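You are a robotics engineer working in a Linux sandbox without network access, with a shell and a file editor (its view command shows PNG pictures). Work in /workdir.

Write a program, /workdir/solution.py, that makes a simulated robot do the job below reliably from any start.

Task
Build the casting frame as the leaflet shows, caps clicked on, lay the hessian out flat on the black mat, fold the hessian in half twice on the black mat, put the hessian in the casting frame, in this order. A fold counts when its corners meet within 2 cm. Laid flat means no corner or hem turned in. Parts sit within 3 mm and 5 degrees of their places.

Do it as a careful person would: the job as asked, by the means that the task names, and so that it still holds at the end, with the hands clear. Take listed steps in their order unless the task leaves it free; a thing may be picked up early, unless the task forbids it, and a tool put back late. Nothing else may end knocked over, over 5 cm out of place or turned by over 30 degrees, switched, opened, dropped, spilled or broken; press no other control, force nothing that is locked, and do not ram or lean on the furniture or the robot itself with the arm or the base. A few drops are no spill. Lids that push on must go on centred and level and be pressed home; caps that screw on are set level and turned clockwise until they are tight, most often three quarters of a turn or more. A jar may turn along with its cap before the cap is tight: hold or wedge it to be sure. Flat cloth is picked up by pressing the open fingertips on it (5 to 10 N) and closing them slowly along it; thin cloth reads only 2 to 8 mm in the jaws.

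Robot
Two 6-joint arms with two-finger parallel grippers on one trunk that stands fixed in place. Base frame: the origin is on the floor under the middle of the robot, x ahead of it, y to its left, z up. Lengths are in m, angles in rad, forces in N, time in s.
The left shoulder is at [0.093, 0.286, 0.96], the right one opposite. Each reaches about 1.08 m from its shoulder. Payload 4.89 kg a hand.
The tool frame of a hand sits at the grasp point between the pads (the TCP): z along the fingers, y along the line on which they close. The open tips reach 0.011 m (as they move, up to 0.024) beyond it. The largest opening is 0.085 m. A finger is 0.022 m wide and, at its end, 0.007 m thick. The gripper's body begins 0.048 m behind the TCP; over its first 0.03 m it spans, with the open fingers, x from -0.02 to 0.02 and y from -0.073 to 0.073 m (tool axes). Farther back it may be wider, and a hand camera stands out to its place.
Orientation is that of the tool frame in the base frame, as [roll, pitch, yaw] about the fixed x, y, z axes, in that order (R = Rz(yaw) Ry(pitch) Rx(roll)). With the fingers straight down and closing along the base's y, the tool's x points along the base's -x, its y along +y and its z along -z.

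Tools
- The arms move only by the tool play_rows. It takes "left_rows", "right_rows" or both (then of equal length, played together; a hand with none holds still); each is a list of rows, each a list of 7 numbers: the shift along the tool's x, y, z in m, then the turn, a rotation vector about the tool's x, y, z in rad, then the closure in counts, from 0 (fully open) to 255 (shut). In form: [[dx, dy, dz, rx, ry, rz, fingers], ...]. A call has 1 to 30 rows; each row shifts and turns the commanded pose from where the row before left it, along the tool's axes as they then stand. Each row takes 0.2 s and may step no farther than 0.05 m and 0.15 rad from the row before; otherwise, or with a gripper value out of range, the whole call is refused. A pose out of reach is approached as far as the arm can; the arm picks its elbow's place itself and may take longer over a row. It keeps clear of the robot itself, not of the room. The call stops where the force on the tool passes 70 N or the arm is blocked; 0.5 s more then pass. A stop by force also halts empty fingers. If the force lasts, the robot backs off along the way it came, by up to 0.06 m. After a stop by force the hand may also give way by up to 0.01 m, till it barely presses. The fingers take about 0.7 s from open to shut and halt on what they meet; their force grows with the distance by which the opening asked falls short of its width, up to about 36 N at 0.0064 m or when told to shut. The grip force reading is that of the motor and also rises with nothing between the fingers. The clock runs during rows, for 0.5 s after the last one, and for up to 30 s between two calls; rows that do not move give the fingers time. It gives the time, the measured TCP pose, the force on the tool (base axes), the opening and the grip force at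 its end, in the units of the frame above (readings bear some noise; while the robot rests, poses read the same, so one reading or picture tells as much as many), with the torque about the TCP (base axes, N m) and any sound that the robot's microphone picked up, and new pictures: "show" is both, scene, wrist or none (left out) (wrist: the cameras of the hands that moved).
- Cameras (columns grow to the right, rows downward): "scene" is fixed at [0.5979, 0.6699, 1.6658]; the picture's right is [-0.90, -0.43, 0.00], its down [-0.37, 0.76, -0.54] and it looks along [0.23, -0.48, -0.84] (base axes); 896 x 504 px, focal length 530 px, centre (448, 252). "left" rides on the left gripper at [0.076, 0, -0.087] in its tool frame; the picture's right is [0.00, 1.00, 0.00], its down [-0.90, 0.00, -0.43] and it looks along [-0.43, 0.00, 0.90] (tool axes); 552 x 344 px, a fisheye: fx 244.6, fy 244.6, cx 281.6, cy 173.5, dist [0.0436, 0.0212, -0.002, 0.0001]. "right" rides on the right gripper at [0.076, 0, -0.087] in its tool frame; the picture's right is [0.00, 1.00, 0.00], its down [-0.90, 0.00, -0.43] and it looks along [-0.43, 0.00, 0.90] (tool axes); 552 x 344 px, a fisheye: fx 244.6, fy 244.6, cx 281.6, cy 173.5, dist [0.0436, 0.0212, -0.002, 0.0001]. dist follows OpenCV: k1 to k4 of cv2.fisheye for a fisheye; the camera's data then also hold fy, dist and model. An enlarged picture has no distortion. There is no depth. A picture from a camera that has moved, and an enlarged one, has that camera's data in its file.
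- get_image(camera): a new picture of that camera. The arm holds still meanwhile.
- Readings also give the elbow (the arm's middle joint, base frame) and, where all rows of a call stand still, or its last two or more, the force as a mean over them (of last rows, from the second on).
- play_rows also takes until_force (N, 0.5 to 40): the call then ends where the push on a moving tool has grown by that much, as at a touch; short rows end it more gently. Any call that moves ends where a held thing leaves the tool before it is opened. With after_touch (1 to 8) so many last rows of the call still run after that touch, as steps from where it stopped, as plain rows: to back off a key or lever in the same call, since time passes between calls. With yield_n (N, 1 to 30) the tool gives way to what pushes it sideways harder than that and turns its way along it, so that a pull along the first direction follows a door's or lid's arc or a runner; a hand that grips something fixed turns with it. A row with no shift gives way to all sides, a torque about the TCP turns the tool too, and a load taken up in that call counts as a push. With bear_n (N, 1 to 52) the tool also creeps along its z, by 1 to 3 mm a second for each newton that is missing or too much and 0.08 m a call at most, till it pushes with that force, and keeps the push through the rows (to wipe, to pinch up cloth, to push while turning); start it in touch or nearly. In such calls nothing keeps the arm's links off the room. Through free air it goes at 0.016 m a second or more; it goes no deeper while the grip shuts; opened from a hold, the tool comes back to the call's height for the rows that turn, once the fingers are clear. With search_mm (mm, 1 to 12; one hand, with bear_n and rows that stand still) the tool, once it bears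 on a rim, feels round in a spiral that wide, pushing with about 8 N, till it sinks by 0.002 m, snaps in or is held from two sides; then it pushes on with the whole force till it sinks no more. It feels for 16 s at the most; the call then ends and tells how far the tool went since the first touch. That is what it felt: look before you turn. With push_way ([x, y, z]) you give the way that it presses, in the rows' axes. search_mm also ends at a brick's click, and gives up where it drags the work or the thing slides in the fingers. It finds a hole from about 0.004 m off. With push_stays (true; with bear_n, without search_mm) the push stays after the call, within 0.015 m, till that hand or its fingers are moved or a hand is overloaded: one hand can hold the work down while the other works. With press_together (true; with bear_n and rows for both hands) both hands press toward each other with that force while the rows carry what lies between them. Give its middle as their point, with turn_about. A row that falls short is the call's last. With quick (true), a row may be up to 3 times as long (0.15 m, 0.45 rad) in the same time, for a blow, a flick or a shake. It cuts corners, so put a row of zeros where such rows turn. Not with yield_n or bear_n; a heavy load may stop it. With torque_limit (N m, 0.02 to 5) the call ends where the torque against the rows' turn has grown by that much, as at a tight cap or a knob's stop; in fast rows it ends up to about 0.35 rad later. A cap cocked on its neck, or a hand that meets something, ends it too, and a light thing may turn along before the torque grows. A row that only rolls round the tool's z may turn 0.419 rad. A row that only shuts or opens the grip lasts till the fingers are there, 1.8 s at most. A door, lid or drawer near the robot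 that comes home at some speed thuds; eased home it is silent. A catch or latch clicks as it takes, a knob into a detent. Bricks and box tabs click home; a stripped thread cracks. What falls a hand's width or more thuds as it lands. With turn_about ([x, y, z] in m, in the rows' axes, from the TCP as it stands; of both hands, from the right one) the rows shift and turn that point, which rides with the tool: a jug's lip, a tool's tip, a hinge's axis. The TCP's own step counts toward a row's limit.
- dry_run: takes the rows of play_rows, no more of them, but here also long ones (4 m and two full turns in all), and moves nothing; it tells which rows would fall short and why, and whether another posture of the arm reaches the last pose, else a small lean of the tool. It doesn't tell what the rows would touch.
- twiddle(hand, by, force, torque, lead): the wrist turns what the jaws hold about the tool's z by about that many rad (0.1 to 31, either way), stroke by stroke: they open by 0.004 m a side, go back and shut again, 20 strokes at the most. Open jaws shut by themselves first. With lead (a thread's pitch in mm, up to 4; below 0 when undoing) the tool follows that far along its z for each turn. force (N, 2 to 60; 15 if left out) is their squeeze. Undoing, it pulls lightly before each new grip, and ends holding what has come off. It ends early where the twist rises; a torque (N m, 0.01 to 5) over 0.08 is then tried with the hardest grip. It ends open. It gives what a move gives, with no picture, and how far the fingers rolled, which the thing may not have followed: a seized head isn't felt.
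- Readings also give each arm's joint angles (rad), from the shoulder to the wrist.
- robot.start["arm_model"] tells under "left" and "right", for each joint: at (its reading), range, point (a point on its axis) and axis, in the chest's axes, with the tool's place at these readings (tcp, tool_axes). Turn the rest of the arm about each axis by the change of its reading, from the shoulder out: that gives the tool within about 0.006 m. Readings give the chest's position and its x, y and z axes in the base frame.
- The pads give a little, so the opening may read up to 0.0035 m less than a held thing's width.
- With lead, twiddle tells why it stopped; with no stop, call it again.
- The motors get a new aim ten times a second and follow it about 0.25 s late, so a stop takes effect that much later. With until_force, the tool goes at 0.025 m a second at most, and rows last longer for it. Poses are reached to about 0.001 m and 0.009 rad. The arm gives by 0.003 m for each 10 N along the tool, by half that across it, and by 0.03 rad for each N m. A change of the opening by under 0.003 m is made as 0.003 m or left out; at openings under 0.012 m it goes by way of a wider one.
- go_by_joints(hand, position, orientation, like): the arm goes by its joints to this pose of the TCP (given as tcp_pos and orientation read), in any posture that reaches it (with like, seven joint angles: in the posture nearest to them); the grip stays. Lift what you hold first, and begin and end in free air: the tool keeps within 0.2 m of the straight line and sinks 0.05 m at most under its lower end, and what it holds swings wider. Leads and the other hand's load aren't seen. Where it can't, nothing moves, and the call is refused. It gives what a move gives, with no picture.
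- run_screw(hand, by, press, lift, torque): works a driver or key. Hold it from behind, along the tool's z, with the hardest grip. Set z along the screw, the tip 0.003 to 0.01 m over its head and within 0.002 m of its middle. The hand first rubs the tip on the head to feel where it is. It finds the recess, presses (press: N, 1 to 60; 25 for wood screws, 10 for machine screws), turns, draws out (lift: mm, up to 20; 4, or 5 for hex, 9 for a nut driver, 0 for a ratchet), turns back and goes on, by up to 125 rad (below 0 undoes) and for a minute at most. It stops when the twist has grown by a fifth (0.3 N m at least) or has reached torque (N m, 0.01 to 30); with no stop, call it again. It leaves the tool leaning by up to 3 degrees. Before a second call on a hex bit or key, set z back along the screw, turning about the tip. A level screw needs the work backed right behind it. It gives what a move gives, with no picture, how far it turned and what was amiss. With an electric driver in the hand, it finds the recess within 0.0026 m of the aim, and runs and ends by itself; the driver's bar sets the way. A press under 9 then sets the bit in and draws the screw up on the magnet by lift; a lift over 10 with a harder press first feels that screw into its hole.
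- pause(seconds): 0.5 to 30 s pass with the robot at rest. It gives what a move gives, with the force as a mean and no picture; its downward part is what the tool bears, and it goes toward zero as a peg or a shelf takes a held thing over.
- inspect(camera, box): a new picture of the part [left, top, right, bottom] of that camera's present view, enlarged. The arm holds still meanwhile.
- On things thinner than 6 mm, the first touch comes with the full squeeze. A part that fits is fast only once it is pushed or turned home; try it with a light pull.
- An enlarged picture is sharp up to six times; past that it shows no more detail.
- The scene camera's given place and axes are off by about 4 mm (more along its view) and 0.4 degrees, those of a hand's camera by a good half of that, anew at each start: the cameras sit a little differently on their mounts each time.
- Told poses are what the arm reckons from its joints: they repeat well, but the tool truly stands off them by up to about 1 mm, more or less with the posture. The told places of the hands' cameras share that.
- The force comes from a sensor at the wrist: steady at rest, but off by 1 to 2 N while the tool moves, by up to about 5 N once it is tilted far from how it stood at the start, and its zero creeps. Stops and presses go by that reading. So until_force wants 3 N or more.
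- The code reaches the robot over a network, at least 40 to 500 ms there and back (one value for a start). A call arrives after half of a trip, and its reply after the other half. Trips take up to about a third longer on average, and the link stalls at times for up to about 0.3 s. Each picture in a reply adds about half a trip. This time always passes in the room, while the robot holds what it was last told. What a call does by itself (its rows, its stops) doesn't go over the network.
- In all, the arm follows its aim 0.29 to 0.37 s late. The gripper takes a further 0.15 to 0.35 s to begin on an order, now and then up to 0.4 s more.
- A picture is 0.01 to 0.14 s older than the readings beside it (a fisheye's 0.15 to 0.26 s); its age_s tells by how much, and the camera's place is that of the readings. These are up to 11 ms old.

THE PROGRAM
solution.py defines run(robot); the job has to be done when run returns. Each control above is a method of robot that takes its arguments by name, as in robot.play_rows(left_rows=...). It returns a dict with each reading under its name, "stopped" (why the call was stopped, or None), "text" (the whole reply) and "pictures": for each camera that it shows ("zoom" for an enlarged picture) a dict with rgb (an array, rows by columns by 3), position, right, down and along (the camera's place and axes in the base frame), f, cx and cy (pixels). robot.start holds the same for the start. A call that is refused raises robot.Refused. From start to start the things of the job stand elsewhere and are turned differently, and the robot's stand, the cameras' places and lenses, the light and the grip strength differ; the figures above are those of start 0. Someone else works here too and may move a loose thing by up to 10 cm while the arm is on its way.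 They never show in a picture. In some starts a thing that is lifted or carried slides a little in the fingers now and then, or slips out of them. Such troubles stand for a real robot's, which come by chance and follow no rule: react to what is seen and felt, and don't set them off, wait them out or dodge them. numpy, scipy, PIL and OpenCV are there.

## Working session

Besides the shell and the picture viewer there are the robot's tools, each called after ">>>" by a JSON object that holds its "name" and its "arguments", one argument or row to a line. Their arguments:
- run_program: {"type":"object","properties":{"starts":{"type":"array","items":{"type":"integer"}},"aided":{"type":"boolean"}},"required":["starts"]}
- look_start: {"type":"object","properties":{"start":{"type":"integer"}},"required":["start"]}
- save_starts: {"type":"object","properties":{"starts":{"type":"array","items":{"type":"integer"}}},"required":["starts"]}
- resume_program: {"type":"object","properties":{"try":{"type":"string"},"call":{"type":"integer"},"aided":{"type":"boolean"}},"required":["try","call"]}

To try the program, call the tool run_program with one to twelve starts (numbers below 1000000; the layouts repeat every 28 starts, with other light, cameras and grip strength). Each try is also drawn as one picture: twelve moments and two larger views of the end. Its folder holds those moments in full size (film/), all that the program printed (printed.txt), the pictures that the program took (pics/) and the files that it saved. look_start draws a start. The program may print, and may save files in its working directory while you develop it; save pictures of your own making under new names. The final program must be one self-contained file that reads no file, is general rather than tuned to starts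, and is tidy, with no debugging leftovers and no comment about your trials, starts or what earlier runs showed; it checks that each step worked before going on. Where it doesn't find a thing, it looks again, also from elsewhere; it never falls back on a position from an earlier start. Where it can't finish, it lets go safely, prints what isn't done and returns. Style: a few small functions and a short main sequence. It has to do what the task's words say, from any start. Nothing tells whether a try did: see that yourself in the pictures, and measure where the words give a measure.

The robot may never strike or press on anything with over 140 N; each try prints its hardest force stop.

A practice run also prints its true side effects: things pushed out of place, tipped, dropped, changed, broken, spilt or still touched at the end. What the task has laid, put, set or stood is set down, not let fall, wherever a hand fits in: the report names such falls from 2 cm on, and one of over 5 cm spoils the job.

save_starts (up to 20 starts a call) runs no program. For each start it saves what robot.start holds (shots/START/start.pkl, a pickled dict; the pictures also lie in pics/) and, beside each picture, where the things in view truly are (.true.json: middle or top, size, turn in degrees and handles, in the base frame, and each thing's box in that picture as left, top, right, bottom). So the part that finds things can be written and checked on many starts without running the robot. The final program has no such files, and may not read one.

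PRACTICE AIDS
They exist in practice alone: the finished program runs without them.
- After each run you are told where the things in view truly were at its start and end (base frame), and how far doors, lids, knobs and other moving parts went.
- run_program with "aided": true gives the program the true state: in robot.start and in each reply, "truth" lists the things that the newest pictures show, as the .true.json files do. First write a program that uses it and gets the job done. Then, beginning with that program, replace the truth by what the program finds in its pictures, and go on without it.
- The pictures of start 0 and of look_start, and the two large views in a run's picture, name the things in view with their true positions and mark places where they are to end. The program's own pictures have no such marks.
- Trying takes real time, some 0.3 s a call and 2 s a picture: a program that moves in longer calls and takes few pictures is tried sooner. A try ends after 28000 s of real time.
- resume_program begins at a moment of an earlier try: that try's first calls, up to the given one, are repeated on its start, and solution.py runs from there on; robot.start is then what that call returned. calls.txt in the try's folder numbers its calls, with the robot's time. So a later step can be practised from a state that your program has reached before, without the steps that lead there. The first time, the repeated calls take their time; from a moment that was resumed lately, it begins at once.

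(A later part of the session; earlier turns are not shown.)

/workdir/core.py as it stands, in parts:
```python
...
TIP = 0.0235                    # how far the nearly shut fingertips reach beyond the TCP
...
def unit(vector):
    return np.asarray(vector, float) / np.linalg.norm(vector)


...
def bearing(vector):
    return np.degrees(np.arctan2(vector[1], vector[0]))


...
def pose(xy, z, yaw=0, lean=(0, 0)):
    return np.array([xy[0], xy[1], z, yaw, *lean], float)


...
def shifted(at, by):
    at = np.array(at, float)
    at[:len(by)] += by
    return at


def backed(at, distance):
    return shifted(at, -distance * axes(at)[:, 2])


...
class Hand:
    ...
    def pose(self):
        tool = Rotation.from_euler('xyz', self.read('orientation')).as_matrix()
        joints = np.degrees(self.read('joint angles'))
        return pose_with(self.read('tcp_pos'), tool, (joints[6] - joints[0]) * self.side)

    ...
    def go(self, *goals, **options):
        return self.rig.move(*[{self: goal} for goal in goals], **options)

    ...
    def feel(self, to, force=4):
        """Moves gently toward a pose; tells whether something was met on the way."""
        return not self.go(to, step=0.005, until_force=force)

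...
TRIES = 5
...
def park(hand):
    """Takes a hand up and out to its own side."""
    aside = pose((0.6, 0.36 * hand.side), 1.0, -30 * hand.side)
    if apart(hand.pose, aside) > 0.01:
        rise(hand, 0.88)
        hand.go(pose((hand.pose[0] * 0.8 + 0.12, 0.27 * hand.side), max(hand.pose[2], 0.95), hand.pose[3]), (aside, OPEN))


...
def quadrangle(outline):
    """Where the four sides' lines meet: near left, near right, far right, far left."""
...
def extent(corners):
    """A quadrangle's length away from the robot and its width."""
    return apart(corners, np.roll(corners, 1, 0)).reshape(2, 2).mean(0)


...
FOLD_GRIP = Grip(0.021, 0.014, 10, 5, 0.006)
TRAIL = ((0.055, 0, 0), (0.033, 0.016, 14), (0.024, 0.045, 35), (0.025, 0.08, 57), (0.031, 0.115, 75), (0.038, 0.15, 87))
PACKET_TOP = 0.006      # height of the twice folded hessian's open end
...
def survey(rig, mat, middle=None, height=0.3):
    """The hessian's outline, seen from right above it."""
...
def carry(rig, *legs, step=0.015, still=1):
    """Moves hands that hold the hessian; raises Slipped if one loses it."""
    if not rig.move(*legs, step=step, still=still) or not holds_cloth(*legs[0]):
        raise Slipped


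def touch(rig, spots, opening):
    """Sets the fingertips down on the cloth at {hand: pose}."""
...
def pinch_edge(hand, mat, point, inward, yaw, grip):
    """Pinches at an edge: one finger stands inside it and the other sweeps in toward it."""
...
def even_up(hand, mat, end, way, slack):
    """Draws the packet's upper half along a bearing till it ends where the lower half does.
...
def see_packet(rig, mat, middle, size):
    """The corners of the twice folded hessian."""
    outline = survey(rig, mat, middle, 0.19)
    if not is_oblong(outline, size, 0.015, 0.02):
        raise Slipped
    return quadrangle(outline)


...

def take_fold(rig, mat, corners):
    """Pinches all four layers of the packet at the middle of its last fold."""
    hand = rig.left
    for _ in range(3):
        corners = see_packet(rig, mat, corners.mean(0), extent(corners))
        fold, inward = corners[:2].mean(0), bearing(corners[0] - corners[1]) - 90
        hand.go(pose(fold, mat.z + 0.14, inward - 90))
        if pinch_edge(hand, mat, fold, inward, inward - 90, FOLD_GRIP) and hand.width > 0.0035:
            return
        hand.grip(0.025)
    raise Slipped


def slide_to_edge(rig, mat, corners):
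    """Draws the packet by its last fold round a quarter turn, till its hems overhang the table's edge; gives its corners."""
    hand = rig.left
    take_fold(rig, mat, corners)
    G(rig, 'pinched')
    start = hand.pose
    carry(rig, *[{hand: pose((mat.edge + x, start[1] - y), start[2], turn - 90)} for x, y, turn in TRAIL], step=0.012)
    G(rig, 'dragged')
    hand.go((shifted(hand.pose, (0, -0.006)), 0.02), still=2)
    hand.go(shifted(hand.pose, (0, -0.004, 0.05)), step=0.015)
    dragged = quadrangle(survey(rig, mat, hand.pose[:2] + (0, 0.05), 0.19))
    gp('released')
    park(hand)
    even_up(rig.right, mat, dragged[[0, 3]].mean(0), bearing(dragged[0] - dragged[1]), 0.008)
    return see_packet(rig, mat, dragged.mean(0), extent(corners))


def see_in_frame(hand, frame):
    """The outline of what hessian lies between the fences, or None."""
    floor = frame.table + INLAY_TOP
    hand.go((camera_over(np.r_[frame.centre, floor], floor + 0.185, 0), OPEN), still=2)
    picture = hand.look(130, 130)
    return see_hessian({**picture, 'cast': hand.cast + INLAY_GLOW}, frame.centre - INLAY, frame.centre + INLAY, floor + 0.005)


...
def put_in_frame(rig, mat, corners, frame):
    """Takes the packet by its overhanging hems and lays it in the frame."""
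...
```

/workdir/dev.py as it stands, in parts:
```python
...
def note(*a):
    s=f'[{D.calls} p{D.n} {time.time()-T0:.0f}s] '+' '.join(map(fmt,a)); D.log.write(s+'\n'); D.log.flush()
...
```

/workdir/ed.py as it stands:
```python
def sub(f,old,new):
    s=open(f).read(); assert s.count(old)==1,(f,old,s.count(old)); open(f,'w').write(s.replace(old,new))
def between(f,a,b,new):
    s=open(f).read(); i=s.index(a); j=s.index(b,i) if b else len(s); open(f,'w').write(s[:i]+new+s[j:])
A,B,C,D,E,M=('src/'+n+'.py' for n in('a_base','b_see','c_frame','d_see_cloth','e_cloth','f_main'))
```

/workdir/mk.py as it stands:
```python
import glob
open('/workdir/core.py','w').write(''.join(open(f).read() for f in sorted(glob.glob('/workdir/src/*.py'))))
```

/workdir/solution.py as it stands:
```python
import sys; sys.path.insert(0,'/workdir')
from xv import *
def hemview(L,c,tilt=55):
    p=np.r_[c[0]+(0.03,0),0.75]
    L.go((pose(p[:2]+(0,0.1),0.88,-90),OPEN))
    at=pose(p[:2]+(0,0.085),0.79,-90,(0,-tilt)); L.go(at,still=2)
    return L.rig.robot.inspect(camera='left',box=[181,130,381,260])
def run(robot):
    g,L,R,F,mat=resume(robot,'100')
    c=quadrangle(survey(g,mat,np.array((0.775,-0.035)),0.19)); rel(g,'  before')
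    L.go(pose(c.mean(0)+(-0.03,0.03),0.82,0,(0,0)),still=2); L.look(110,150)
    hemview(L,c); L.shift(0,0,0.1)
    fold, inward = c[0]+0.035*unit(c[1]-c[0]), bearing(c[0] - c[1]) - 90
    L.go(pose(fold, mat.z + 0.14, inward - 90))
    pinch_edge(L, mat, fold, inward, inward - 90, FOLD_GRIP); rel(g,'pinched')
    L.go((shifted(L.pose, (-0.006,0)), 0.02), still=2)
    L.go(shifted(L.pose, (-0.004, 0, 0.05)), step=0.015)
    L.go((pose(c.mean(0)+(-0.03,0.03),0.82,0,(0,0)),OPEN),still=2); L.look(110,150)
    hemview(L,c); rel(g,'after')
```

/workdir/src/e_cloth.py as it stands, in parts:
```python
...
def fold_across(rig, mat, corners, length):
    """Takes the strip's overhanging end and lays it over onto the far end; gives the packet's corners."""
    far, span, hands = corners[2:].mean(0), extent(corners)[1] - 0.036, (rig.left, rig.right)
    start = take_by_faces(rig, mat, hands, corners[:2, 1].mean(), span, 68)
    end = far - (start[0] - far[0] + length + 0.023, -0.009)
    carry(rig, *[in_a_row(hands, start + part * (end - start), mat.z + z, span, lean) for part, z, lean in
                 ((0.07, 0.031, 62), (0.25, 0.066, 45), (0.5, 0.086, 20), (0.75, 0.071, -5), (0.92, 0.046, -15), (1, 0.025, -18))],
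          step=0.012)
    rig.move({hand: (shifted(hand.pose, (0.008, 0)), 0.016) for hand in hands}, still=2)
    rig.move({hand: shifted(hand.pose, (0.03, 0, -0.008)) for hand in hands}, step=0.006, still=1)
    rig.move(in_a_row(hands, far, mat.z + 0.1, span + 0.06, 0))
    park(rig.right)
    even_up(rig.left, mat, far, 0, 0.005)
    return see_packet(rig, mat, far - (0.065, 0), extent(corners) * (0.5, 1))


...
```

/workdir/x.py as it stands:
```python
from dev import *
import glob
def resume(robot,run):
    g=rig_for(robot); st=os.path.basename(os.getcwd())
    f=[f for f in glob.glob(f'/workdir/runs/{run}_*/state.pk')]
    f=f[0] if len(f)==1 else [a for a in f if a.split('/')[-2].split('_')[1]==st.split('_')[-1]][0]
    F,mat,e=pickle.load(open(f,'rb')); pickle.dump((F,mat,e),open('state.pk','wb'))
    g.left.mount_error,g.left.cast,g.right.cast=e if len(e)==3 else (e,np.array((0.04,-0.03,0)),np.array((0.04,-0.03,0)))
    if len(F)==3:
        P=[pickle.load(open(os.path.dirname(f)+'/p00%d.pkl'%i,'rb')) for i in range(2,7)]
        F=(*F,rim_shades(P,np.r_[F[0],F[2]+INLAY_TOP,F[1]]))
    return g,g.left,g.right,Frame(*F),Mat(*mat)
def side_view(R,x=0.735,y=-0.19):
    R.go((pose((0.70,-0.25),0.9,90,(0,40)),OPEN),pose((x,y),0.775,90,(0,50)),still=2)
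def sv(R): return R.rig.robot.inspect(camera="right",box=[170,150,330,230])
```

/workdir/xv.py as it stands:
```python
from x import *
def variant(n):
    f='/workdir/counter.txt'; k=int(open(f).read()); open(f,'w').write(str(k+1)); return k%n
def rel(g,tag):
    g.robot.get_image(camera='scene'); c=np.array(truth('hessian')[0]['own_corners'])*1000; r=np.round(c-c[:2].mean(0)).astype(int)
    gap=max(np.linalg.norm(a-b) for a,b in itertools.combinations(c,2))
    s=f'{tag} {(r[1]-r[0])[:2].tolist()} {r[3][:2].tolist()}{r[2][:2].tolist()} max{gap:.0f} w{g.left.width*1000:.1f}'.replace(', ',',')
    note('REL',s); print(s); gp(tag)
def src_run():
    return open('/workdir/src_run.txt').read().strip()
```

```bash
cd /workdir && for r in 062 063 070 071; do echo "== $r"; cat runs/${r}_*/solution.py | tail -n +3 | cut -c1-220; grep -h GAPS runs/${r}_*/log.txt | sed 's/^.*GAPS//' | cut -c1-150; done; for r in 057 058 059; do for d in runs/${r}_*; do echo $d $(grep -h -E "GAPS (fold2|frame)" $d/log.txt | head -2 | sed -e 's/^.*GAPS//' -e 's/ c .*//'); done; done
```

```text
== 062
def G(g,t): g.robot.get_image(camera='scene'); gp(t)
def run(robot):
    g,L,R,F,mat=resume(robot,'059')
    c=quadrangle(survey(g,mat,np.array((0.78,-0.04)),0.19)); gp('start')
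    m=c[2:].mean(0)-(0.045,0)
    touch(g,{L:pose(m,mat.z+0.003+TIP-0.006,-90+90)},0.07); note('touch',L)
    L.go(None,still=3,bear_n=4); note('press',L); G(g,'pressed')
    L.go(shifted(L.pose,(-0.05,0,0,0)),step=0.008,bear_n=4,still=1); note('drag',L); G(g,'drag')
    L.go(shifted(L.pose,(-0.02,0,0,90)),step=0.008,turn=5,bear_n=4,still=1); note('turn',L); G(g,'turn')
    L.go(shifted(L.pose,(-0.09,0,0,0)),step=0.008,turn=5,bear_n=4,still=1); note('drag',L); G(g,'drag2')
    rise(L,0.9); L.go((camera_over(np.r_[0.66,-0.04, mat.z], mat.z + 0.2, 0), OPEN), still=2); L.look(130,130); gp('end')
 start 01:3 02:16 03:16 12:15 13:14 23:5 c [[839, 26, 744], [842, 24, 743], [848, 21, 757], [852, 21, 753]] 0.2500 0.7700
 pressed 01:3 02:17 03:16 12:16 13:15 23:6 c [[839, 25, 744], [842, 24, 743], [846, 20, 759], [851, 21, 755]] 0.2500 0.7700
 drag 01:3 02:45 03:32 12:48 13:34 23:14 c [[839, 26, 744], [842, 24, 743], [797, 19, 760], [811, 17, 757]] 0.2900 0.7640
 turn 01:30 03:74 23:30 c [[775, 54, 743], [802, 39, 743], [695, -3, 771], [711, 19, 757]] 0.2500 0.7780
 drag2 01:43 23:59 c [[758, 54, 743], [799, 40, 743], [604, -4, 741], [656, 23, 750]] 0.3400 0.7740
 end 01:43 23:64 c [[758, 55, 743], [799, 40, 743], [600, -10, 741], [654, 24, 748]] 0.3600 0.7740
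== 063
def G(g,t): g.robot.get_image(camera='scene'); gp(t)
def run(robot):
    g,L,R,F,mat=resume(robot,'059')
    c=quadrangle(survey(g,mat,np.array((0.78,-0.04)),0.19)); gp('start')
    R.go((pose((0.70,-0.25),0.9,90,(0,40)),OPEN),pose((0.735,-0.17),0.80,90,(0,50)),still=2)
    fold,inward=c[:2].mean(0),bearing(c[0]-c[1])-90; way=heading(inward)
    w=0.05; at=pose(fold+way*(w/2-0.005),mat.z+TIP+0.006,inward-90)
    L.go((shifted(at,(0,0,0.1)),w),shifted(at,(0,0,0.03))); L.go(at,step=0.01,still=1); sv(R); note('down',L)
    for k in range(3):
        d=w/3
        L.go((shifted(L.pose,-way*(d/2-0.001)),max(0,L.opening-d)),jaw=0.004,still=2); sv(R); note('close',L)
    gp('closed')
    p=L.pose
    L.go(shifted(p,(0.02,0,0.07)),step=0.015,still=1); sv(R)
    L.go(shifted(p,(0.07,0,0.15)),step=0.015,still=2); G(g,'hang'); note('hang',L)
    park(R)
    def held(x,h): return {L: pose(on_frame(F, x, 0, 0), F.table + INLAY_TOP + TIP + h, F.yaw - 90)}
    carry(g, held(0.085, 0.195), step=0.02, still=3)
    carry(g, *[held(x, h) for x, h in ((0.085, 0.128), (0.06, 0.116), (0.026, 0.098), (-0.012, 0.074),(-0.042, 0.05), (-0.058, 0.026), (-0.064, 0.012))], step=0.012)
    G(g,'laid')
    L.feel(held(-0.064, -0.005)[L]); note('touch',L); G(g,'touch')
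    L.go((shifted(L.pose,(0.011,0)),0.026),jaw=0.003,bear_n=4,still=1); note('open',L); G(g,'open')
    L.go(shifted(L.pose,(0,0,0.05)),step=0.01)
    L.go((camera_over(np.r_[F.centre, mat.z], mat.z + 0.2, 0), OPEN), still=2); L.look(130,130); gp('end')
 start 01:3 02:16 03:16 12:15 13:14 23:5 c [[839, 26, 744], [842, 24, 743], [848, 21, 757], [852, 21, 753]] 0.2500 0.7700
 closed 01:3 02:23 03:14 12:26 13:14 23:21 c [[831, 26, 744], [834, 24, 743], [812, 27, 757], [831, 18, 756]] 0.2400 0.7800
 hang 01:43 03:24 12:64 13:63 c [[779, -11, 743], [764, 21, 769], [814, 31, 808], [798, -26, 743]] 0.1000 0.9200
 laid 12:34 c [[760, 205, 760], [830, 360, 762], [799, 375, 767], [868, 265, 759]] 0.3100 0.8080
 touch 12:34 c [[760, 205, 760], [830, 360, 762], [799, 375, 767], [868, 265, 759]] 0.3200 0.8070
 open 12:33 c [[761, 205, 760], [841, 364, 762], [812, 381, 766], [868, 265, 759]] 0.3400 0.8050
 end 12:33 c [[761, 205, 760], [841, 364, 762], [812, 381, 766], [868, 265, 759]] 0.3500 0.8050
== 070
def run(robot):
    g,L,R,F,mat=resume(robot,'069')
    side_test(g,F,mat,Grip(0.048,0.008,4,7,0))
 start 01:3 02:11 03:8 12:14 13:10 23:6 c [[843, 21, 744], [845, 18, 743], [838, 25, 754], [844, 24, 752]] 0.2600 0.7750
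 pinched 01:11 02:17 03:12 12:11 13:18 23:16 c [[842, 33, 744], [845, 22, 743], [845, 19, 754], [841, 35, 756]] 0.2100 0.7730
 hang 01:8 02:26 03:17 12:31 13:21 23:22 c [[847, 6, 851], [841, 4, 845], [840, 17, 874], [845, 23, 853]] 0.1100 0.9670
 over 01:7 02:23 03:17 12:30 13:21 23:17 c [[845, 251, 829], [842, 255, 823], [859, 252, 848], [862, 254, 831]] 0.0900 0.9470
 touch 01:31 02:21 03:34 12:48 13:58 23:21 c [[806, 249, 762], [782, 270, 762], [813, 237, 778], [831, 247, 785]] 0.2100 0.7910
 open 01:31 02:26 03:35 12:53 13:59 23:16 c [[805, 250, 762], [782, 271, 762], [819, 238, 781], [832, 248, 785]] 0.2400 0.7920
 end 01:31 02:26 03:35 12:53 13:59 23:16 c [[805, 250, 762], [782, 271, 762], [819, 238, 781], [832, 248, 785]] 0.2400 0.7920
== 071
def run(robot):
    g,L,R,F,mat=resume(robot,'069')
    side_test(g,F,mat,Grip(0.021,0.014,4,6,0.0),back=0.045,side='hem')
 start 01:3 02:10 03:4 12:13 13:6 23:9 c [[847, 25, 744], [848, 22, 743], [841, 29, 752], [849, 27, 747]] 0.2800 0.7590
 pinched 01:6 02:15 03:10 12:21 13:13 23:13 c [[847, 20, 749], [848, 22, 743], [840, 11, 760], [847, 10, 748]] 0.2700 0.7620
 hang 01:8 23:8 c [[873, 10, 763], [867, 14, 759], [841, -54, 949], [849, -50, 949]] 0.1500 0.9590
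 over 01:5 23:47 c [[882, 191, 763], [879, 195, 763], [844, 338, 929], [832, 340, 883]] 0.2000 0.9400
 touch 01:5 23:44 c [[881, 201, 760], [877, 204, 759], [728, 333, 765], [769, 351, 766]] 0.3000 0.8060
 open 01:5 23:41 c [[881, 198, 760], [878, 202, 759], [737, 342, 762], [777, 351, 762]] 0.3100 0.8020
 end 01:5 23:42 c [[881, 198, 760], [878, 202, 759], [748, 353, 762], [790, 358, 762]] 0.3300 0.7990
runs/057_start36
runs/057_start37
runs/057_start38
runs/057_start39
runs/057_start40
runs/057_start41
runs/058_start40
runs/059_start42 fold2 01:2 02:15 03:15 12:15 13:13 23:3 frame 01:7 02:17 03:14 12:21 13:14 23:27
runs/059_start43 fold2 01:3 02:16 03:16 12:16 13:14 23:5 frame 01:11 02:13 03:9 12:17 13:17 23:5
runs/059_start44 fold2 01:3 02:18 03:20 12:15 13:17 23:4 frame 01:5 02:24 03:39 12:20 13:35 23:18
runs/059_start45 fold2 01:2 02:15 03:10 12:15 13:10 23:7 frame 01:10 02:15 03:9 12:18 13:16 23:10
runs/059_start46 fold2 01:2 02:11 03:11 12:13 13:12 23:3 frame 01:10 02:11 03:10 12:18 13:19 23:5
runs/059_start47 fold2 01:3 02:16 03:16 12:15 13:14 23:5 frame 12:15
```

```bash
cd /workdir && cat >> xv.py <<'EOF'
def pin(L,mat,c,back=0.028,side=0.025):
    spot=c[3]+back*unit(c[0]-c[3])+side*unit(c[2]-c[3])
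    at=backed(pose(spot,mat.z+0.002,-90,(0,-20)),TIP)
    L.go((shifted(at,(0,0.02,0.08)),0),shifted(at,(0,0,0.022)),still=1)
    L.feel(shifted(at,(0,0,-0.01)))
    L.go(None,still=3,bear_n=6,push_stays=True); note('pinned',L)
EOF
cat > solution.py <<'EOF'
import sys; sys.path.insert(0,'/workdir')
from xv import *
V=[Grip(0.021,0.014,10,5,0.006),Grip(0.021,0.014,10,5,0.006),Grip(0.026,0.014,10,8,0.006),Grip(0.032,0.014,10,5,0)]
def run(robot):
    g,L,R,F,mat=resume(robot,'100')
    for grip in V:
        c=quadrangle(survey(g,mat,np.array((0.775,-0.035)),0.19)); rel(g,'  before')
        fold, inward = c[:2].mean(0), bearing(c[0] - c[1]) - 90
        pin(L,mat,c)
        R.go(pose(fold+(0,-0.1), mat.z + 0.14, inward - 90),pose(fold, mat.z + 0.1, inward - 90))
        pinch_edge(R, mat, fold, inward, inward - 90, grip); note(L,R)
        L.go(backed(L.pose,0.06))
        rel(g,f'{tuple(grip)} {R.width}')
        R.go((shifted(R.pose, (-0.006,0)), 0.02), still=2)
        R.go(shifted(R.pose, (-0.004, 0, 0.05)), step=0.015)
        park(R)
EOF
```

```text
(no output)
```

>>> {"name": "resume_program", "arguments": {
  "try": "100_start116",
  "call": 102,
  "aided": true
}}

```text
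start 116: the program ran to its end; ended at 383 s after 75 calls; force stops 0; side effects: none; picture: runs/110_start116/film.png
truly, at the start (base frame, m): long fence middle [0.937, 0.266, 0.759], turned -89.0 degrees; short fence middle [0.994, 0.053, 0.758], turned -89.0 degrees; long fence middle [1.011, 0.34, 0.758], turned -80.0 degrees; short fence middle [1.046, 0.035, 0.758], turned -92.0 degrees; pin cap middle [0.717, 0.454, 0.749], turned 26.0 degrees; pin cap middle [0.734, 0.499, 0.749], turned -10.0 degrees; pin cap middle [0.688, 0.491, 0.749], turned -3.0 degrees; pin cap middle [0.872, 0.452, 0.749], turned 25.0 degrees; hessian middle [0.782, -0.016, 0.759], its own corners [[0.764, 0.093, 0.743], [0.796, -0.004, 0.743], [0.867, -0.114, 0.743], [0.679, -0.031, 0.743]], 35% lying open; black mat top [0.785, -0.015, 0.742], turned -90.0 degrees; casting frame top [0.77, 0.305, 0.761], turned -90.0 degrees; red peg middle [0.79, -0.26, 0.748], turned -95.0 degrees
truly, at the end (base frame, m): long fence middle [0.937, 0.266, 0.759], turned -89.0 degrees; short fence middle [0.994, 0.053, 0.758], turned -89.0 degrees; long fence middle [1.011, 0.34, 0.758], turned -80.0 degrees; short fence middle [1.046, 0.035, 0.758], turned -92.0 degrees; pin cap middle [0.717, 0.454, 0.749], turned 26.0 degrees; pin cap middle [0.734, 0.499, 0.749], turned -10.0 degrees; pin cap middle [0.688, 0.491, 0.749], turned -3.0 degrees; pin cap middle [0.872, 0.452, 0.749], turned 25.0 degrees; hessian middle [0.786, -0.034, 0.746], its own corners [[0.848, 0.024, 0.745], [0.845, 0.021, 0.743], [0.842, 0.033, 0.756], [0.852, 0.031, 0.751]], 27% lying open; black mat top [0.785, -0.015, 0.742], turned -90.0 degrees; casting frame top [0.77, 0.305, 0.761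], turned -90.0 degrees; blue tin middle [1.03, -0.17, 0.757], turned -90.0 degrees; yellow peg middle [0.85, -0.26, 0.748], turned -86.0 degrees; red peg middle [0.79, -0.26, 0.748], turned -95.0 degrees; casting frame leaflet middle [1.172, 0.227, 0.873], turned -90.0 degrees; grey t-shirt middle [0.894, -0.53, 0.742], its own corners (two of the hem, then the upper outer ends) [[0.634, -0.712, 0.742], [0.634, -0.348, 0.743], [1.021, -0.255, 0.743], [1.021, -0.805, 0.743]], the middle of its top edge [1.118, -0.53, 0.742], 100% lying open
  before [2,-4] [0,8][-8,10] max19 w85.0
(0.021,0.014,10,5,0.006) 0.0027 [0,-4] [2,8][-12,10] max21 w0.0
  before [2,-4] [2,8][-11,10] max21 w85.0
(0.021,0.014,10,5,0.006) 0.0035 [0,-2] [4,7][-10,10] max19 w0.0
  before [0,-2] [2,7][-10,10] max19 w85.0
(0.026,0.014,10,8,0.006) 0.0109 [-2,-4] [6,8][-5,10] max18 w0.0
  before [-2,-4] [5,8][-6,10] max18 w84.6
(0.032,0.014,10,5,0) 0.0109 [-4,-4] [6,8][-4,10] max18 w0.0
```

```bash
cd /workdir && grep -vE "survey|GAPS|oblong" runs/110_start116/log.txt | cut -c1-260 | head -30
```

```text
[4 p2 6s] REL   before [2,-4] [0,8][-8,10] max19 w85.0
[7 p2 15s] pinned L[0.8179 0.0132 0.7729][-90.    0.2 -19.8] F[-0.2, 1.9, 5.7] T[0.08, 0.12, -0.07] w=0.0
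[13 p2 62s] pinch R[ 0.7255 -0.0378  0.7756][-90.7  10.4   0. ] F[1.0, 0.8, 2.6] T[-0.01, -0.12, 0.03] w=0.0027
[13 p2 62s] L[0.8178 0.0132 0.7729][-90.    0.3 -20.2] F[-0.2, 2.2, 5.8] T[0.06, 0.05, -0.04] w=0.0 R[ 0.7255 -0.0378  0.7756][-90.7  10.4   0. ] F[1.0, 0.8, 2.6] T[-0.01, -0.12, 0.03] w=0.0027
[15 p3 68s] REL (0.021,0.014,10,5,0.006) 0.0027 [0,-4] [2,8][-12,10] max21 w0.0
[23 p5 87s] REL   before [2,-4] [2,8][-11,10] max21 w85.0
[26 p5 102s] pinned L[0.8209 0.0151 0.7727][-89.8   0.2 -20. ] F[-0.4, 2.1, 5.3] T[0.02, 0.16, -0.07] w=0.0
[32 p5 164s] pinch R[ 0.7308 -0.0387  0.7723][-89.5  10.1   0.5] F[-1.1, -0.2, -0.1] T[0.03, -0.09, -0.02] w=0.0035
[32 p5 164s] L[0.8207 0.0151 0.7726][-89.8   0.4 -20. ] F[0.9, 2.1, 5.3] T[-0.02, 0.12, -0.08] w=0.0 R[ 0.7308 -0.0387  0.7723][-89.5  10.1   0.5] F[-1.1, -0.2, -0.1] T[0.03, -0.09, -0.02] w=0.0035
[34 p6 170s] REL (0.021,0.014,10,5,0.006) 0.0035 [0,-2] [4,7][-10,10] max19 w0.0
[42 p8 196s] REL   before [0,-2] [2,7][-10,10] max19 w85.0
[45 p8 210s] pinned L[0.8224 0.0148 0.7728][-89.8  -0.  -19.8] F[0.0, 0.5, 5.5] T[0.1, 0.12, -0.05] w=0.0
[51 p8 285s] pinch R[ 0.7389 -0.0378  0.7685][-85.4   9.8   0.9] F[-1.1, -0.3, 0.9] T[0.03, -0.02, 0.0] w=0.0113
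[51 p8 285s] L[0.8227 0.0143 0.7728][-89.8  -0.  -19.8] F[-0.6, 2.0, 5.6] T[0.06, 0.15, -0.07] w=0.0 R[ 0.7389 -0.0378  0.7685][-85.4   9.8   0.9] F[-1.1, -0.3, 0.9] T[0.03, -0.02, 0.0] w=0.0113
[53 p9 291s] REL (0.026,0.014,10,8,0.006) 0.0109 [-2,-4] [6,8][-5,10] max18 w0.0
[61 p11 319s] REL   before [-2,-4] [5,8][-6,10] max18 w84.6
[64 p11 334s] pinned L[0.8269 0.0152 0.7728][-89.8  -0.  -19.8] F[0.9, 2.1, 4.8] T[0.06, 0.12, -0.07] w=0.0
[69 p11 394s] pinch R[ 0.7414 -0.039   0.7703][-83.9   9.8   1.2] F[-1.0, -0.3, -0.1] T[0.0, -0.1, -0.02] w=0.0109
[69 p11 394s] L[0.8271 0.0153 0.7727][-89.9  -0.1 -19.9] F[0.2, 1.6, 5.7] T[-0.01, 0.09, -0.06] w=0.0 R[ 0.7414 -0.039   0.7703][-83.9   9.8   1.2] F[-1.0, -0.3, -0.1] T[0.0, -0.1, -0.02] w=0.0109
[71 p12 399s] REL (0.032,0.014,10,5,0) 0.0109 [-4,-4] [6,8][-4,10] max18 w0.0
```

```bash
cd /workdir && cp -r src src_110 && python3 - <<'EOF'
from ed import *
between(E,'def take_fold(','def see_in_frame(','''def take_fold(rig, mat, corners):
    """Pinches the packet at the middle of its last fold, while the left hand keeps its layers from shifting."""
    left, right = rig.left, rig.right
    for _ in range(TRIES):
        corners = see_packet(rig, mat, corners.mean(0), extent(corners))
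        fold, inward = corners[:2].mean(0), bearing(corners[0] - corners[1]) - 90
        spot = backed(pose(corners[3] + 0.037 * unit(corners[1] - corners[3]), mat.z + 0.002, -90, (0, -20)), TIP)
        touch(rig, {left: spot}, 0)
        left.go(None, still=3, bear_n=6, push_stays=True)
        right.go(pose(fold - (0, 0.1), mat.z + 0.14, inward - 90))
        held = pinch_edge(right, mat, fold, inward, inward - 90, FOLD_GRIP)
        left.go(backed(spot, 0.07), shifted(backed(spot, 0.12), (-0.05, 0.1)))
        if held:
            return
        right.grip(0.025)
    raise Slipped


def slide_to_edge(rig, mat, corners):
    """Draws the packet by its last fold round a quarter turn, till its hems overhang the table's edge; gives its corners."""
    hand = rig.right
    take_fold(rig, mat, corners)
    G(rig, 'pinched')
    start = hand.pose
    carry(rig, *[{hand: pose((mat.edge + x, start[1] - y), start[2], turn - 90)} for x, y, turn in TRAIL], step=0.012)
    G(rig, 'dragged')
    hand.go((shifted(hand.pose, (0, -0.006)), 0.02), still=2)
    hand.go(shifted(hand.pose, (0, -0.004, 0.05)), step=0.015)
    dragged = quadrangle(survey(rig, mat, hand.pose[:2] + (0, 0.05), 0.19))
    gp('released')
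    park(rig.left)
    even_up(hand, mat, dragged[[0, 3]].mean(0), bearing(dragged[0] - dragged[1]), 0.008)
    return see_packet(rig, mat, dragged.mean(0), extent(corners))


''')
sub(E,"TRAIL = ((0.055, 0, 0), (0.033, 0.016, 14), (0.024, 0.045, 35), (0.025, 0.08, 57), (0.031, 0.115, 75), (0.038, 0.15, 87))","TRAIL = ((0.06, 0, 0), (0.038, 0.016, 14), (0.029, 0.045, 35), (0.03, 0.08, 57), (0.036, 0.115, 75), (0.043, 0.15, 87))")
EOF
grep -n "def between" -A8 ed.py; python3 mk.py; cat > solution.py <<'EOF'
import sys; sys.path.insert(0,'/workdir')
from xv import *
core.G=rel
def run(robot):
    g,L,R,F,mat=resume(robot,src_run())
    c=quadrangle(survey(g,mat,np.array((0.775,-0.035)),0.19)); rel(g,'fold2')
    put_in_frame(g,mat,slide_to_edge(g,mat,c),F); rel(g,'frame')
EOF
echo 100 > src_run.txt
```

```text
3:def between(f,a,b,new):
4-    s=open(f).read(); i=s.index(a); j=s.index(b,i) if b else len(s); open(f,'w').write(s[:i]+new+s[j:])
5-A,B,C,D,E,M=('src/'+n+'.py' for n in('a_base','b_see','c_frame','d_see_cloth','e_cloth','f_main'))
```

>>> {"name": "resume_program", "arguments": {
  "try": "100_start116",
  "call": 102,
  "aided": true
}}

```text
start 116: the program ran to its end; ended at 328 s after 46 calls; force stops 0; side effects: none; picture: runs/111_start116/film.png
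truly, at the start (base frame, m): long fence middle [0.937, 0.266, 0.759], turned -89.0 degrees; short fence middle [0.994, 0.053, 0.758], turned -89.0 degrees; long fence middle [1.011, 0.34, 0.758], turned -80.0 degrees; short fence middle [1.046, 0.035, 0.758], turned -92.0 degrees; pin cap middle [0.717, 0.454, 0.749], turned 26.0 degrees; pin cap middle [0.734, 0.499, 0.749], turned -10.0 degrees; pin cap middle [0.688, 0.491, 0.749], turned -3.0 degrees; pin cap middle [0.872, 0.452, 0.749], turned 25.0 degrees; hessian middle [0.782, -0.016, 0.759], its own corners [[0.764, 0.093, 0.743], [0.796, -0.004, 0.743], [0.867, -0.114, 0.743], [0.679, -0.031, 0.743]], 35% lying open; black mat top [0.785, -0.015, 0.742], turned -90.0 degrees; casting frame top [0.77, 0.305, 0.761], turned -90.0 degrees; red peg middle [0.79, -0.26, 0.748], turned -95.0 degrees
truly, at the end (base frame, m): long fence middle [0.937, 0.266, 0.759], turned -89.0 degrees; short fence middle [0.994, 0.053, 0.758], turned -89.0 degrees; long fence middle [1.011, 0.34, 0.758], turned -80.0 degrees; short fence middle [1.046, 0.035, 0.758], turned -92.0 degrees; pin cap middle [0.717, 0.454, 0.749], turned 26.0 degrees; pin cap middle [0.734, 0.499, 0.749], turned -10.0 degrees; pin cap middle [0.688, 0.491, 0.749], turned -3.0 degrees; pin cap middle [0.872, 0.452, 0.749], turned 25.0 degrees; hessian middle [0.769, 0.307, 0.765], its own corners [[0.708, 0.377, 0.764], [0.71, 0.377, 0.762], [0.703, 0.346, 0.776], [0.717, 0.38, 0.772]], 28% lying open; black mat top [0.785, -0.015, 0.742], turned -90.0 degrees; casting frame top [0.77, 0.305, 0.761], turned -90.0 degrees; red peg middle [0.79, -0.26, 0.748], turned -95.0 degrees; yellow peg middle [0.85, -0.26, 0.748], turned -86.0 degrees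; casting frame leaflet middle [1.172, 0.227, 0.873], turned -90.0 degrees; grey t-shirt middle [0.894, -0.53, 0.742], its own corners (two of the hem, then the upper outer ends) [[0.634, -0.712, 0.742], [0.634, -0.348, 0.743], [1.021, -0.255, 0.743], [1.021, -0.805, 0.743]], the middle of its top edge [1.118, -0.53, 0.742], 100% lying open
fold2 [2,-4] [0,8][-8,10] max19 w85.0
pinched [0,-4] [2,6][-14,10] max21 w0.0
dragged [0,0] [0,-1][-21,-34] max42 w0.0
gripped [0,0] [0,0][-20,-33] max42 w4.3
hang [-14,-8] [35,10][40,-24] max54 w3.9
down [0,0] [8,4][28,-34] max52 w4.3
frame [2,0] [8,3][-6,-31] max37 w84.6
```

```bash
cd /workdir; grep -E "pinch R|GAPS (dragged|released|gripped)|excess|faces|oblong|\*" runs/111_start116/log.txt | cut -c1-230 | head -30
```

```text
[6 p3 11s] oblong [[ 0.703   0.0289] [ 0.701  -0.104 ] [ 0.8441 -0.1079] [ 0.8456  0.0308]] [0.1429 0.1358] 0.9969 0.0075 0.0005
[15 p3 81s] pinch R[ 0.7247 -0.0379  0.776 ][-90.8  10.3   0.1] F[0.3, 1.1, 3.4] T[0.05, -0.08, 0.04] w=0.0023
[19 p5 124s] GAPS dragged 01:2 02:41 03:11 12:41 13:13 23:39 c [[585, -51, 742], [585, -51, 740], [564, -85, 752], [585, -52, 753]] 0.2500 0.7750
[25 p6 145s] GAPS released 01:2 02:39 03:14 12:40 13:16 23:36 c [[583, -56, 741], [583, -56, 739], [561, -88, 750], [582, -58, 755]] 0.2700 0.7650
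[28 p7 151s] excess -0.0010
[32 p8 158s] oblong [[ 0.5641 -0.0516] [ 0.56   -0.2063] [ 0.6833 -0.2126] [ 0.7065 -0.0771]] [0.134  0.1461] 0.9785 0.0175 0.0037
[35 p8 173s] faces L[ 0.5569 -0.1249  0.7461][-96.8  84.3  -9.9] F[-0.9, 1.3, -0.3] T[0.03, -0.03, -0.21] w=0.0043
[36 p9 174s] GAPS gripped 01:1 02:41 03:9 12:41 13:10 23:39 c [[581, -56, 741], [581, -56, 740], [561, -89, 756], [581, -56, 750]] 0.2700 0.7650
[45 p12 246s] oblong [[0.7051 0.3789] [0.7072 0.2247] [0.8355 0.2409] [0.8355 0.3755]] [0.1298 0.1444] 0.9920 0.0070 0.0042
```

```bash
cd /workdir && python3 sz.py 2 600 0.11 111_116:3 111_116:6 111_116:8 111_116:12 2>&1 | tail -3; cat sz.py
```

```text
import sys,pickle,cv2,numpy as np,glob
from core import project
# sz.py cols width half run:pic[:corner] ... : crops round the true hessian (or one of its corners), corners marked
cols,w,half=int(sys.argv[1]),int(sys.argv[2]),float(sys.argv[3]); ims=[]
for a in sys.argv[4:]:
    n,k,*c=a.split(':'); p=pickle.load(open(glob.glob('runs/'+n.replace('_','_start')+'*')[0]+f'/p{int(k):03d}.pkl','rb')); im=np.ascontiguousarray(p['rgb'][...,::-1])
    t=[t for t in p['truth'] if t['name']=='hessian'][0]; P=np.array(t['own_corners'][int(c[0])] if c else t['centre']); u,v=project(p,P)
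    r=int(half*p['f']/((P-p['position'])@p['along'])); im=cv2.resize(cv2.getRectSubPix(im,(2*r,2*r),(float(u),float(v))),(w,w),interpolation=cv2.INTER_CUBIC)
    im=np.uint8(np.clip(im*(230/np.percentile(im,99)),0,255))
    for i,q in enumerate(project(p,t['own_corners'])): cv2.circle(im,tuple(np.int32((q-(u,v))*w/2/r+w/2).tolist()),2,((255,0,0),(0,255,0),(0,0,255),(255,255,255))[i],-1)
    cv2.putText(im,a,(4,14),0,0.5,(0,255,255),1); ims.append(im)
while len(ims)%cols: ims.append(ims[0]*0)
cv2.imwrite('v/a.jpg',np.vstack([np.hstack(ims[i:i+cols]) for i in range(0,len(ims),cols)]),[1,88])
```

View /workdir/v/a.jpg

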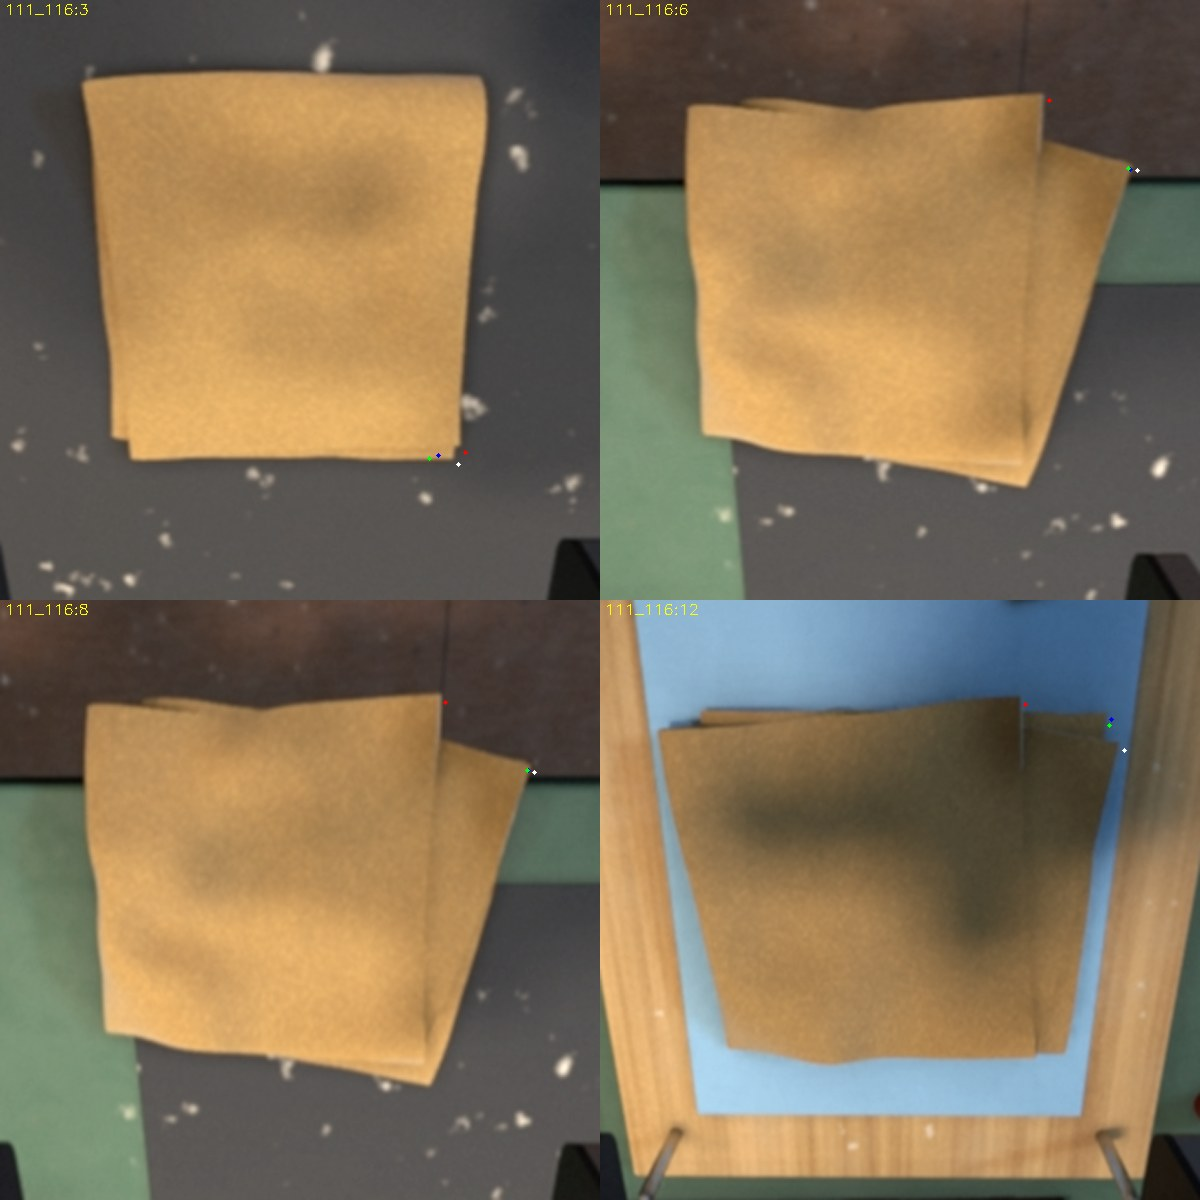

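```bash
cd /workdir && cat > t_trail.py <<'EOF'
import numpy as np
from scipy.optimize import minimize_scalar
X,Y=np.meshgrid(np.linspace(0.015,0.118,12),np.linspace(-0.063,0.063,13)); P=np.c_[X.ravel(),Y.ravel()]
def sim(path,mu_t=0.6,start=(0.134,0)):
    g=np.array(start,float); th=0; out=[]
    for p in path:
        p=np.array((p[0],-p[1])); n=max(1,int(np.linalg.norm(p-g)/0.002)); v=(p-g)/n
        for _ in range(n):
            c,s=np.cos(th),np.sin(th); r=P@np.array([[c,s],[-s,c]]); w=r+g
            mu=np.where((w[:,0]>0.034)&(w[:,1]>-0.165),1,mu_t); r=r.copy(); r[:,0]=np.maximum(w[:,0],0)-g[0]
            f=lambda o:(mu*np.hypot(v[0]-o*r[:,1],v[1]+o*r[:,0])).sum()
            th+=minimize_scalar(f,bounds=(-0.1,0.1),method='bounded',options={'xatol':1e-6}).x; g=g+v
        c,s=np.cos(th),np.sin(th)
        out.append((round(np.degrees(th)),round(-1000*(g[0]-0.063*s)),round(-1000*(g[0]+0.118*c-0.063*s))))
    return out
if __name__=='__main__':
  for mu in (1,0.6):
    print(mu,sim(((0.06, 0), (0.038, 0.016), (0.029, 0.045), (0.03, 0.08), (0.036, 0.115), (0.043, 0.15)),mu))
    print(mu,sim(((0.055, 0), (0.033, 0.016), (0.024, 0.045), (0.025, 0.08), (0.031, 0.115), (0.038, 0.15)),mu))
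    print(mu,sim(((0.04, 0), (0.02, 0.03), (0.015, 0.07), (0.018, 0.11), (0.026, 0.15), (0.036, 0.19)),mu))
    print(mu,sim(((0.04, 0), (0.024, 0.04), (0.02, 0.08), (0.022, 0.12), (0.028, 0.16), (0.036, 0.2),(0.04,0.23)),mu))
EOF
python3 t_trail.py
```

```text
1 [(0, -60, -178), (10, -27, -144), (25, -2, -109), (43, 13, -74), (60, 18, -41), (74, 17, -16)]
1 [(0, -55, -173), (10, -22, -139), (25, 3, -104), (43, 18, -69), (60, 23, -36), (74, 22, -11)]
1 [(0, -40, -158), (17, -1, -114), (37, 23, -70), (56, 35, -31), (73, 34, 0), (86, 27, 18)]
1 [(0, -40, -158), (22, -1, -110), (42, 22, -66), (59, 32, -28), (74, 33, 1), (85, 27, 17), (90, 23, 23)]
0.6 [(0, -60, -178), (10, -27, -144), (25, -2, -109), (43, 13, -73), (60, 19, -39), (75, 18, -12)]
0.6 [(0, -55, -173), (10, -22, -139), (25, 3, -104), (43, 18, -68), (61, 24, -34), (75, 23, -7)]
0.6 [(0, -40, -158), (17, -1, -114), (38, 24, -70), (57, 35, -29), (75, 35, 5), (89, 27, 25)]
0.6 [(0, -40, -158), (22, 0, -110), (42, 22, -65), (60, 33, -25), (77, 33, 6), (89, 27, 25), (94, 23, 31)]
```

```bash
cd /workdir && python3 - <<'EOF'
from t_trail import *
for mu in (1,0.6):
    print(sim(((0.045,0),(0.026,0.03),(0.021,0.07),(0.024,0.11),(0.031,0.15),(0.04,0.185)),mu))
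    print(sim(((0.05,0),(0.028,0.03),(0.022,0.07),(0.025,0.11),(0.032,0.15),(0.041,0.18)),mu))
from ed import *
sub(E,"TRAIL = ((0.06, 0, 0), (0.038, 0.016, 14), (0.029, 0.045, 35), (0.03, 0.08, 57), (0.036, 0.115, 75), (0.043, 0.15, 87))","TRAIL = ((0.05, 0, 0), (0.028, 0.03, 14), (0.022, 0.07, 34), (0.025, 0.11, 53), (0.032, 0.15, 69), (0.041, 0.18, 79))")
EOF
python3 mk.py
```

```text
[(0, -45, -163), (17, -7, -120), (37, 17, -76), (56, 28, -37), (72, 29, -7), (84, 23, 10)]
[(0, -50, -168), (17, -9, -122), (37, 16, -78), (56, 27, -38), (72, 28, -8), (83, 22, 7)]
[(0, -45, -163), (17, -7, -120), (38, 17, -76), (57, 29, -35), (74, 30, -2), (87, 23, 17)]
[(0, -50, -168), (17, -9, -122), (38, 16, -77), (57, 28, -36), (74, 29, -3), (86, 22, 14)]
```

>>> {"name": "resume_program", "arguments": {
  "try": "100_start116",
  "call": 102,
  "aided": true
}}

```text
start 116: the program crashed; ended at 294 s after 32 calls; force stops 0; side effects: none; picture: runs/112_start116/film.png
truly, at the start (base frame, m): long fence middle [0.937, 0.266, 0.759], turned -89.0 degrees; short fence middle [0.994, 0.053, 0.758], turned -89.0 degrees; long fence middle [1.011, 0.34, 0.758], turned -80.0 degrees; short fence middle [1.046, 0.035, 0.758], turned -92.0 degrees; pin cap middle [0.717, 0.454, 0.749], turned 26.0 degrees; pin cap middle [0.734, 0.499, 0.749], turned -10.0 degrees; pin cap middle [0.688, 0.491, 0.749], turned -3.0 degrees; pin cap middle [0.872, 0.452, 0.749], turned 25.0 degrees; hessian middle [0.782, -0.016, 0.759], its own corners [[0.764, 0.093, 0.743], [0.796, -0.004, 0.743], [0.867, -0.114, 0.743], [0.679, -0.031, 0.743]], 35% lying open; black mat top [0.785, -0.015, 0.742], turned -90.0 degrees; casting frame top [0.77, 0.305, 0.761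], turned -90.0 degrees; red peg middle [0.79, -0.26, 0.748], turned -95.0 degrees
truly, at the end (base frame, m): long fence middle [0.937, 0.266, 0.759], turned -89.0 degrees; short fence middle [0.994, 0.053, 0.758], turned -89.0 degrees; long fence middle [1.011, 0.34, 0.758], turned -80.0 degrees; short fence middle [1.046, 0.035, 0.758], turned -92.0 degrees; pin cap middle [0.717, 0.454, 0.749], turned 26.0 degrees; pin cap middle [0.734, 0.499, 0.749], turned -10.0 degrees; pin cap middle [0.688, 0.491, 0.749], turned -3.0 degrees; pin cap middle [0.872, 0.452, 0.749], turned 25.0 degrees; hessian middle [0.631, -0.172, 0.745], its own corners [[0.588, -0.097, 0.742], [0.591, -0.096, 0.741], [0.56, -0.12, 0.748], [0.581, -0.095, 0.751]], 29% lying open; black mat top [0.785, -0.015, 0.742], turned -90.0 degrees; casting frame top [0.77, 0.305, 0.761], turned -90.0 degrees; red peg middle [0.79, -0.26, 0.748], turned -95.0 degrees; yellow peg middle [0.85, -0.26, 0.748], turned -86.0 degrees; grey t-shirt middle [0.894, -0.53, 0.742], its own corners (two of the hem, then the upper outer ends) [[0.634, -0.712, 0.742], [0.634, -0.348, 0.743], [1.021, -0.255, 0.743], [1.021, -0.805, 0.743]], the middle of its top edge [1.118, -0.53, 0.742], 100% lying open; blue tin middle [1.03, -0.17, 0.757], turned -90.0 degrees
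fold2 [2,-4] [0,8][-8,10] max19 w85.0
pinched [2,-4] [0,8][-18,20] max30 w0.0
dragged [4,0] [-8,2][-28,-24] max39 w0.0
Traceback (most recent call last):
  File "solution.py", line 7, in run
    put_in_frame(g,mat,slide_to_edge(g,mat,c),F); rel(g,'frame')
                       ~~~~~~~~~~~~~^^^^^^^^^
  File "/workdir/core.py", line 1332, in slide_to_edge
    return see_packet(rig, mat, dragged.mean(0), extent(corners))
  File "/workdir/core.py", line 1269, in see_packet
    raise Slipped
core.Slipped
```

```bash
cd /workdir; grep -E "pinch R|GAPS (dragged|released|gripped)|excess|faces|oblong|\*" runs/112_start116/log.txt | cut -c1-230 | head -30
```

```text
[6 p3 9s] oblong [[ 0.703   0.0289] [ 0.701  -0.104 ] [ 0.8441 -0.1079] [ 0.8456  0.0308]] [0.1429 0.1358] 0.9969 0.0075 0.0005
[15 p3 73s] pinch R[ 0.725  -0.0382  0.7726][-90.8  10.4   0.1] F[-1.1, -0.4, 0.2] T[0.05, -0.1, -0.02] w=0.0039
[19 p5 106s] GAPS dragged 01:3 02:36 03:9 12:39 13:12 23:32 c [[588, -94, 742], [591, -93, 741], [561, -117, 749], [582, -92, 749]] 0.2500 0.7850
[25 p6 120s] GAPS released 01:3 02:36 03:11 12:39 13:14 23:32 c [[588, -97, 742], [591, -96, 741], [560, -120, 748], [581, -95, 751]] 0.2900 0.7620
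[28 p7 127s] excess 0.0021
[32 p8 135s] oblong [[ 0.5585 -0.0884] [ 0.5624 -0.2356] [ 0.6874 -0.2541] [ 0.7163 -0.1128]] [0.143  0.1458] 0.9691 0.0228 0.0073
```

```bash
cd /workdir && cp src/e_cloth.py e_cloth_pin.py && cp src_110/e_cloth.py src/e_cloth.py && python3 - <<'EOF'
from ed import *
sub(E,"TRAIL = ((0.055, 0, 0), (0.033, 0.016, 14), (0.024, 0.045, 35), (0.025, 0.08, 57), (0.031, 0.115, 75), (0.038, 0.15, 87))","TRAIL = ((0.05, 0, 0), (0.028, 0.03, 15), (0.022, 0.07, 35), (0.025, 0.11, 54), (0.032, 0.15, 71), (0.041, 0.18, 82))")
sub(E,"length + 0.023, -0.009","length + 0.020, -0.009")
sub(E,"even_up(rig.left, mat, far, 0, 0.005)","even_up(rig.left, mat, far + (0.0035, 0), 0, 0.003)")
EOF
python3 mk.py; cat > solution.py <<'EOF'
import sys; sys.path.insert(0,'/workdir')
from xv import *
core.G=rel
def run(robot):
    g,L,R,F,mat=resume(robot,src_run())
    c=quadrangle(survey(g,mat,np.array((0.775,-0.035)),0.19)); rel(g,'fold2')
    even_up(L,mat,np.array((0.8435+0.0035,c[2:,1].mean())),0,0.003); rel(g,'long')
    put_in_frame(g,mat,slide_to_edge(g,mat,c),F); rel(g,'frame')
EOF
grep -E "excess|oblong" runs/100_start116/log.txt | head -8 | cut -c1-200
```

```text
[21 p9 35s] oblong [[ 0.7069 -0.0269] [ 0.7203 -0.1082] [ 0.8595 -0.154 ] [ 0.7974  0.107 ]] [0.1541 0.1753] 1.2069 0.0205 0.1007
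[48 p11 171s] oblong [[ 0.6266  0.0877] [ 0.6486 -0.1709] [ 0.9194 -0.1556] [ 0.9086  0.1029]] [0.2768 0.2591] 0.9935 0.0095 0.0051
[57 p12 194s] oblong [[ 0.6278  0.0895] [ 0.6349 -0.1674] [ 0.908  -0.1604] [ 0.9037  0.0978]] [0.2746 0.2577] 1.0007 0.0051 0.0037
[66 p13 214s] oblong [[ 0.6217  0.0915] [ 0.6359 -0.1685] [ 0.9103 -0.1617] [ 0.9008  0.0965]] [0.2768 0.2594] 0.9997 0.0049 0.0054
[83 p14 308s] oblong [[ 0.5704  0.0329] [ 0.5647 -0.0987] [ 0.8441 -0.109 ] [ 0.8475  0.0224]] [0.2785 0.1316] 0.9878 0.0061 0.0019
[95 p15 386s] excess -0.0041
[98 p16 389s] oblong [[ 0.703   0.0291] [ 0.7016 -0.1036] [ 0.8446 -0.1074] [ 0.8448  0.0311]] [0.1424 0.1356] 0.9974 0.0070 0.0040
[105 p17 407s] oblong [[ 0.7037  0.029 ] [ 0.7013 -0.104 ] [ 0.8448 -0.1077] [ 0.8448  0.0307]] [0.1423 0.1357] 0.9970 0.0059 0.0002
```

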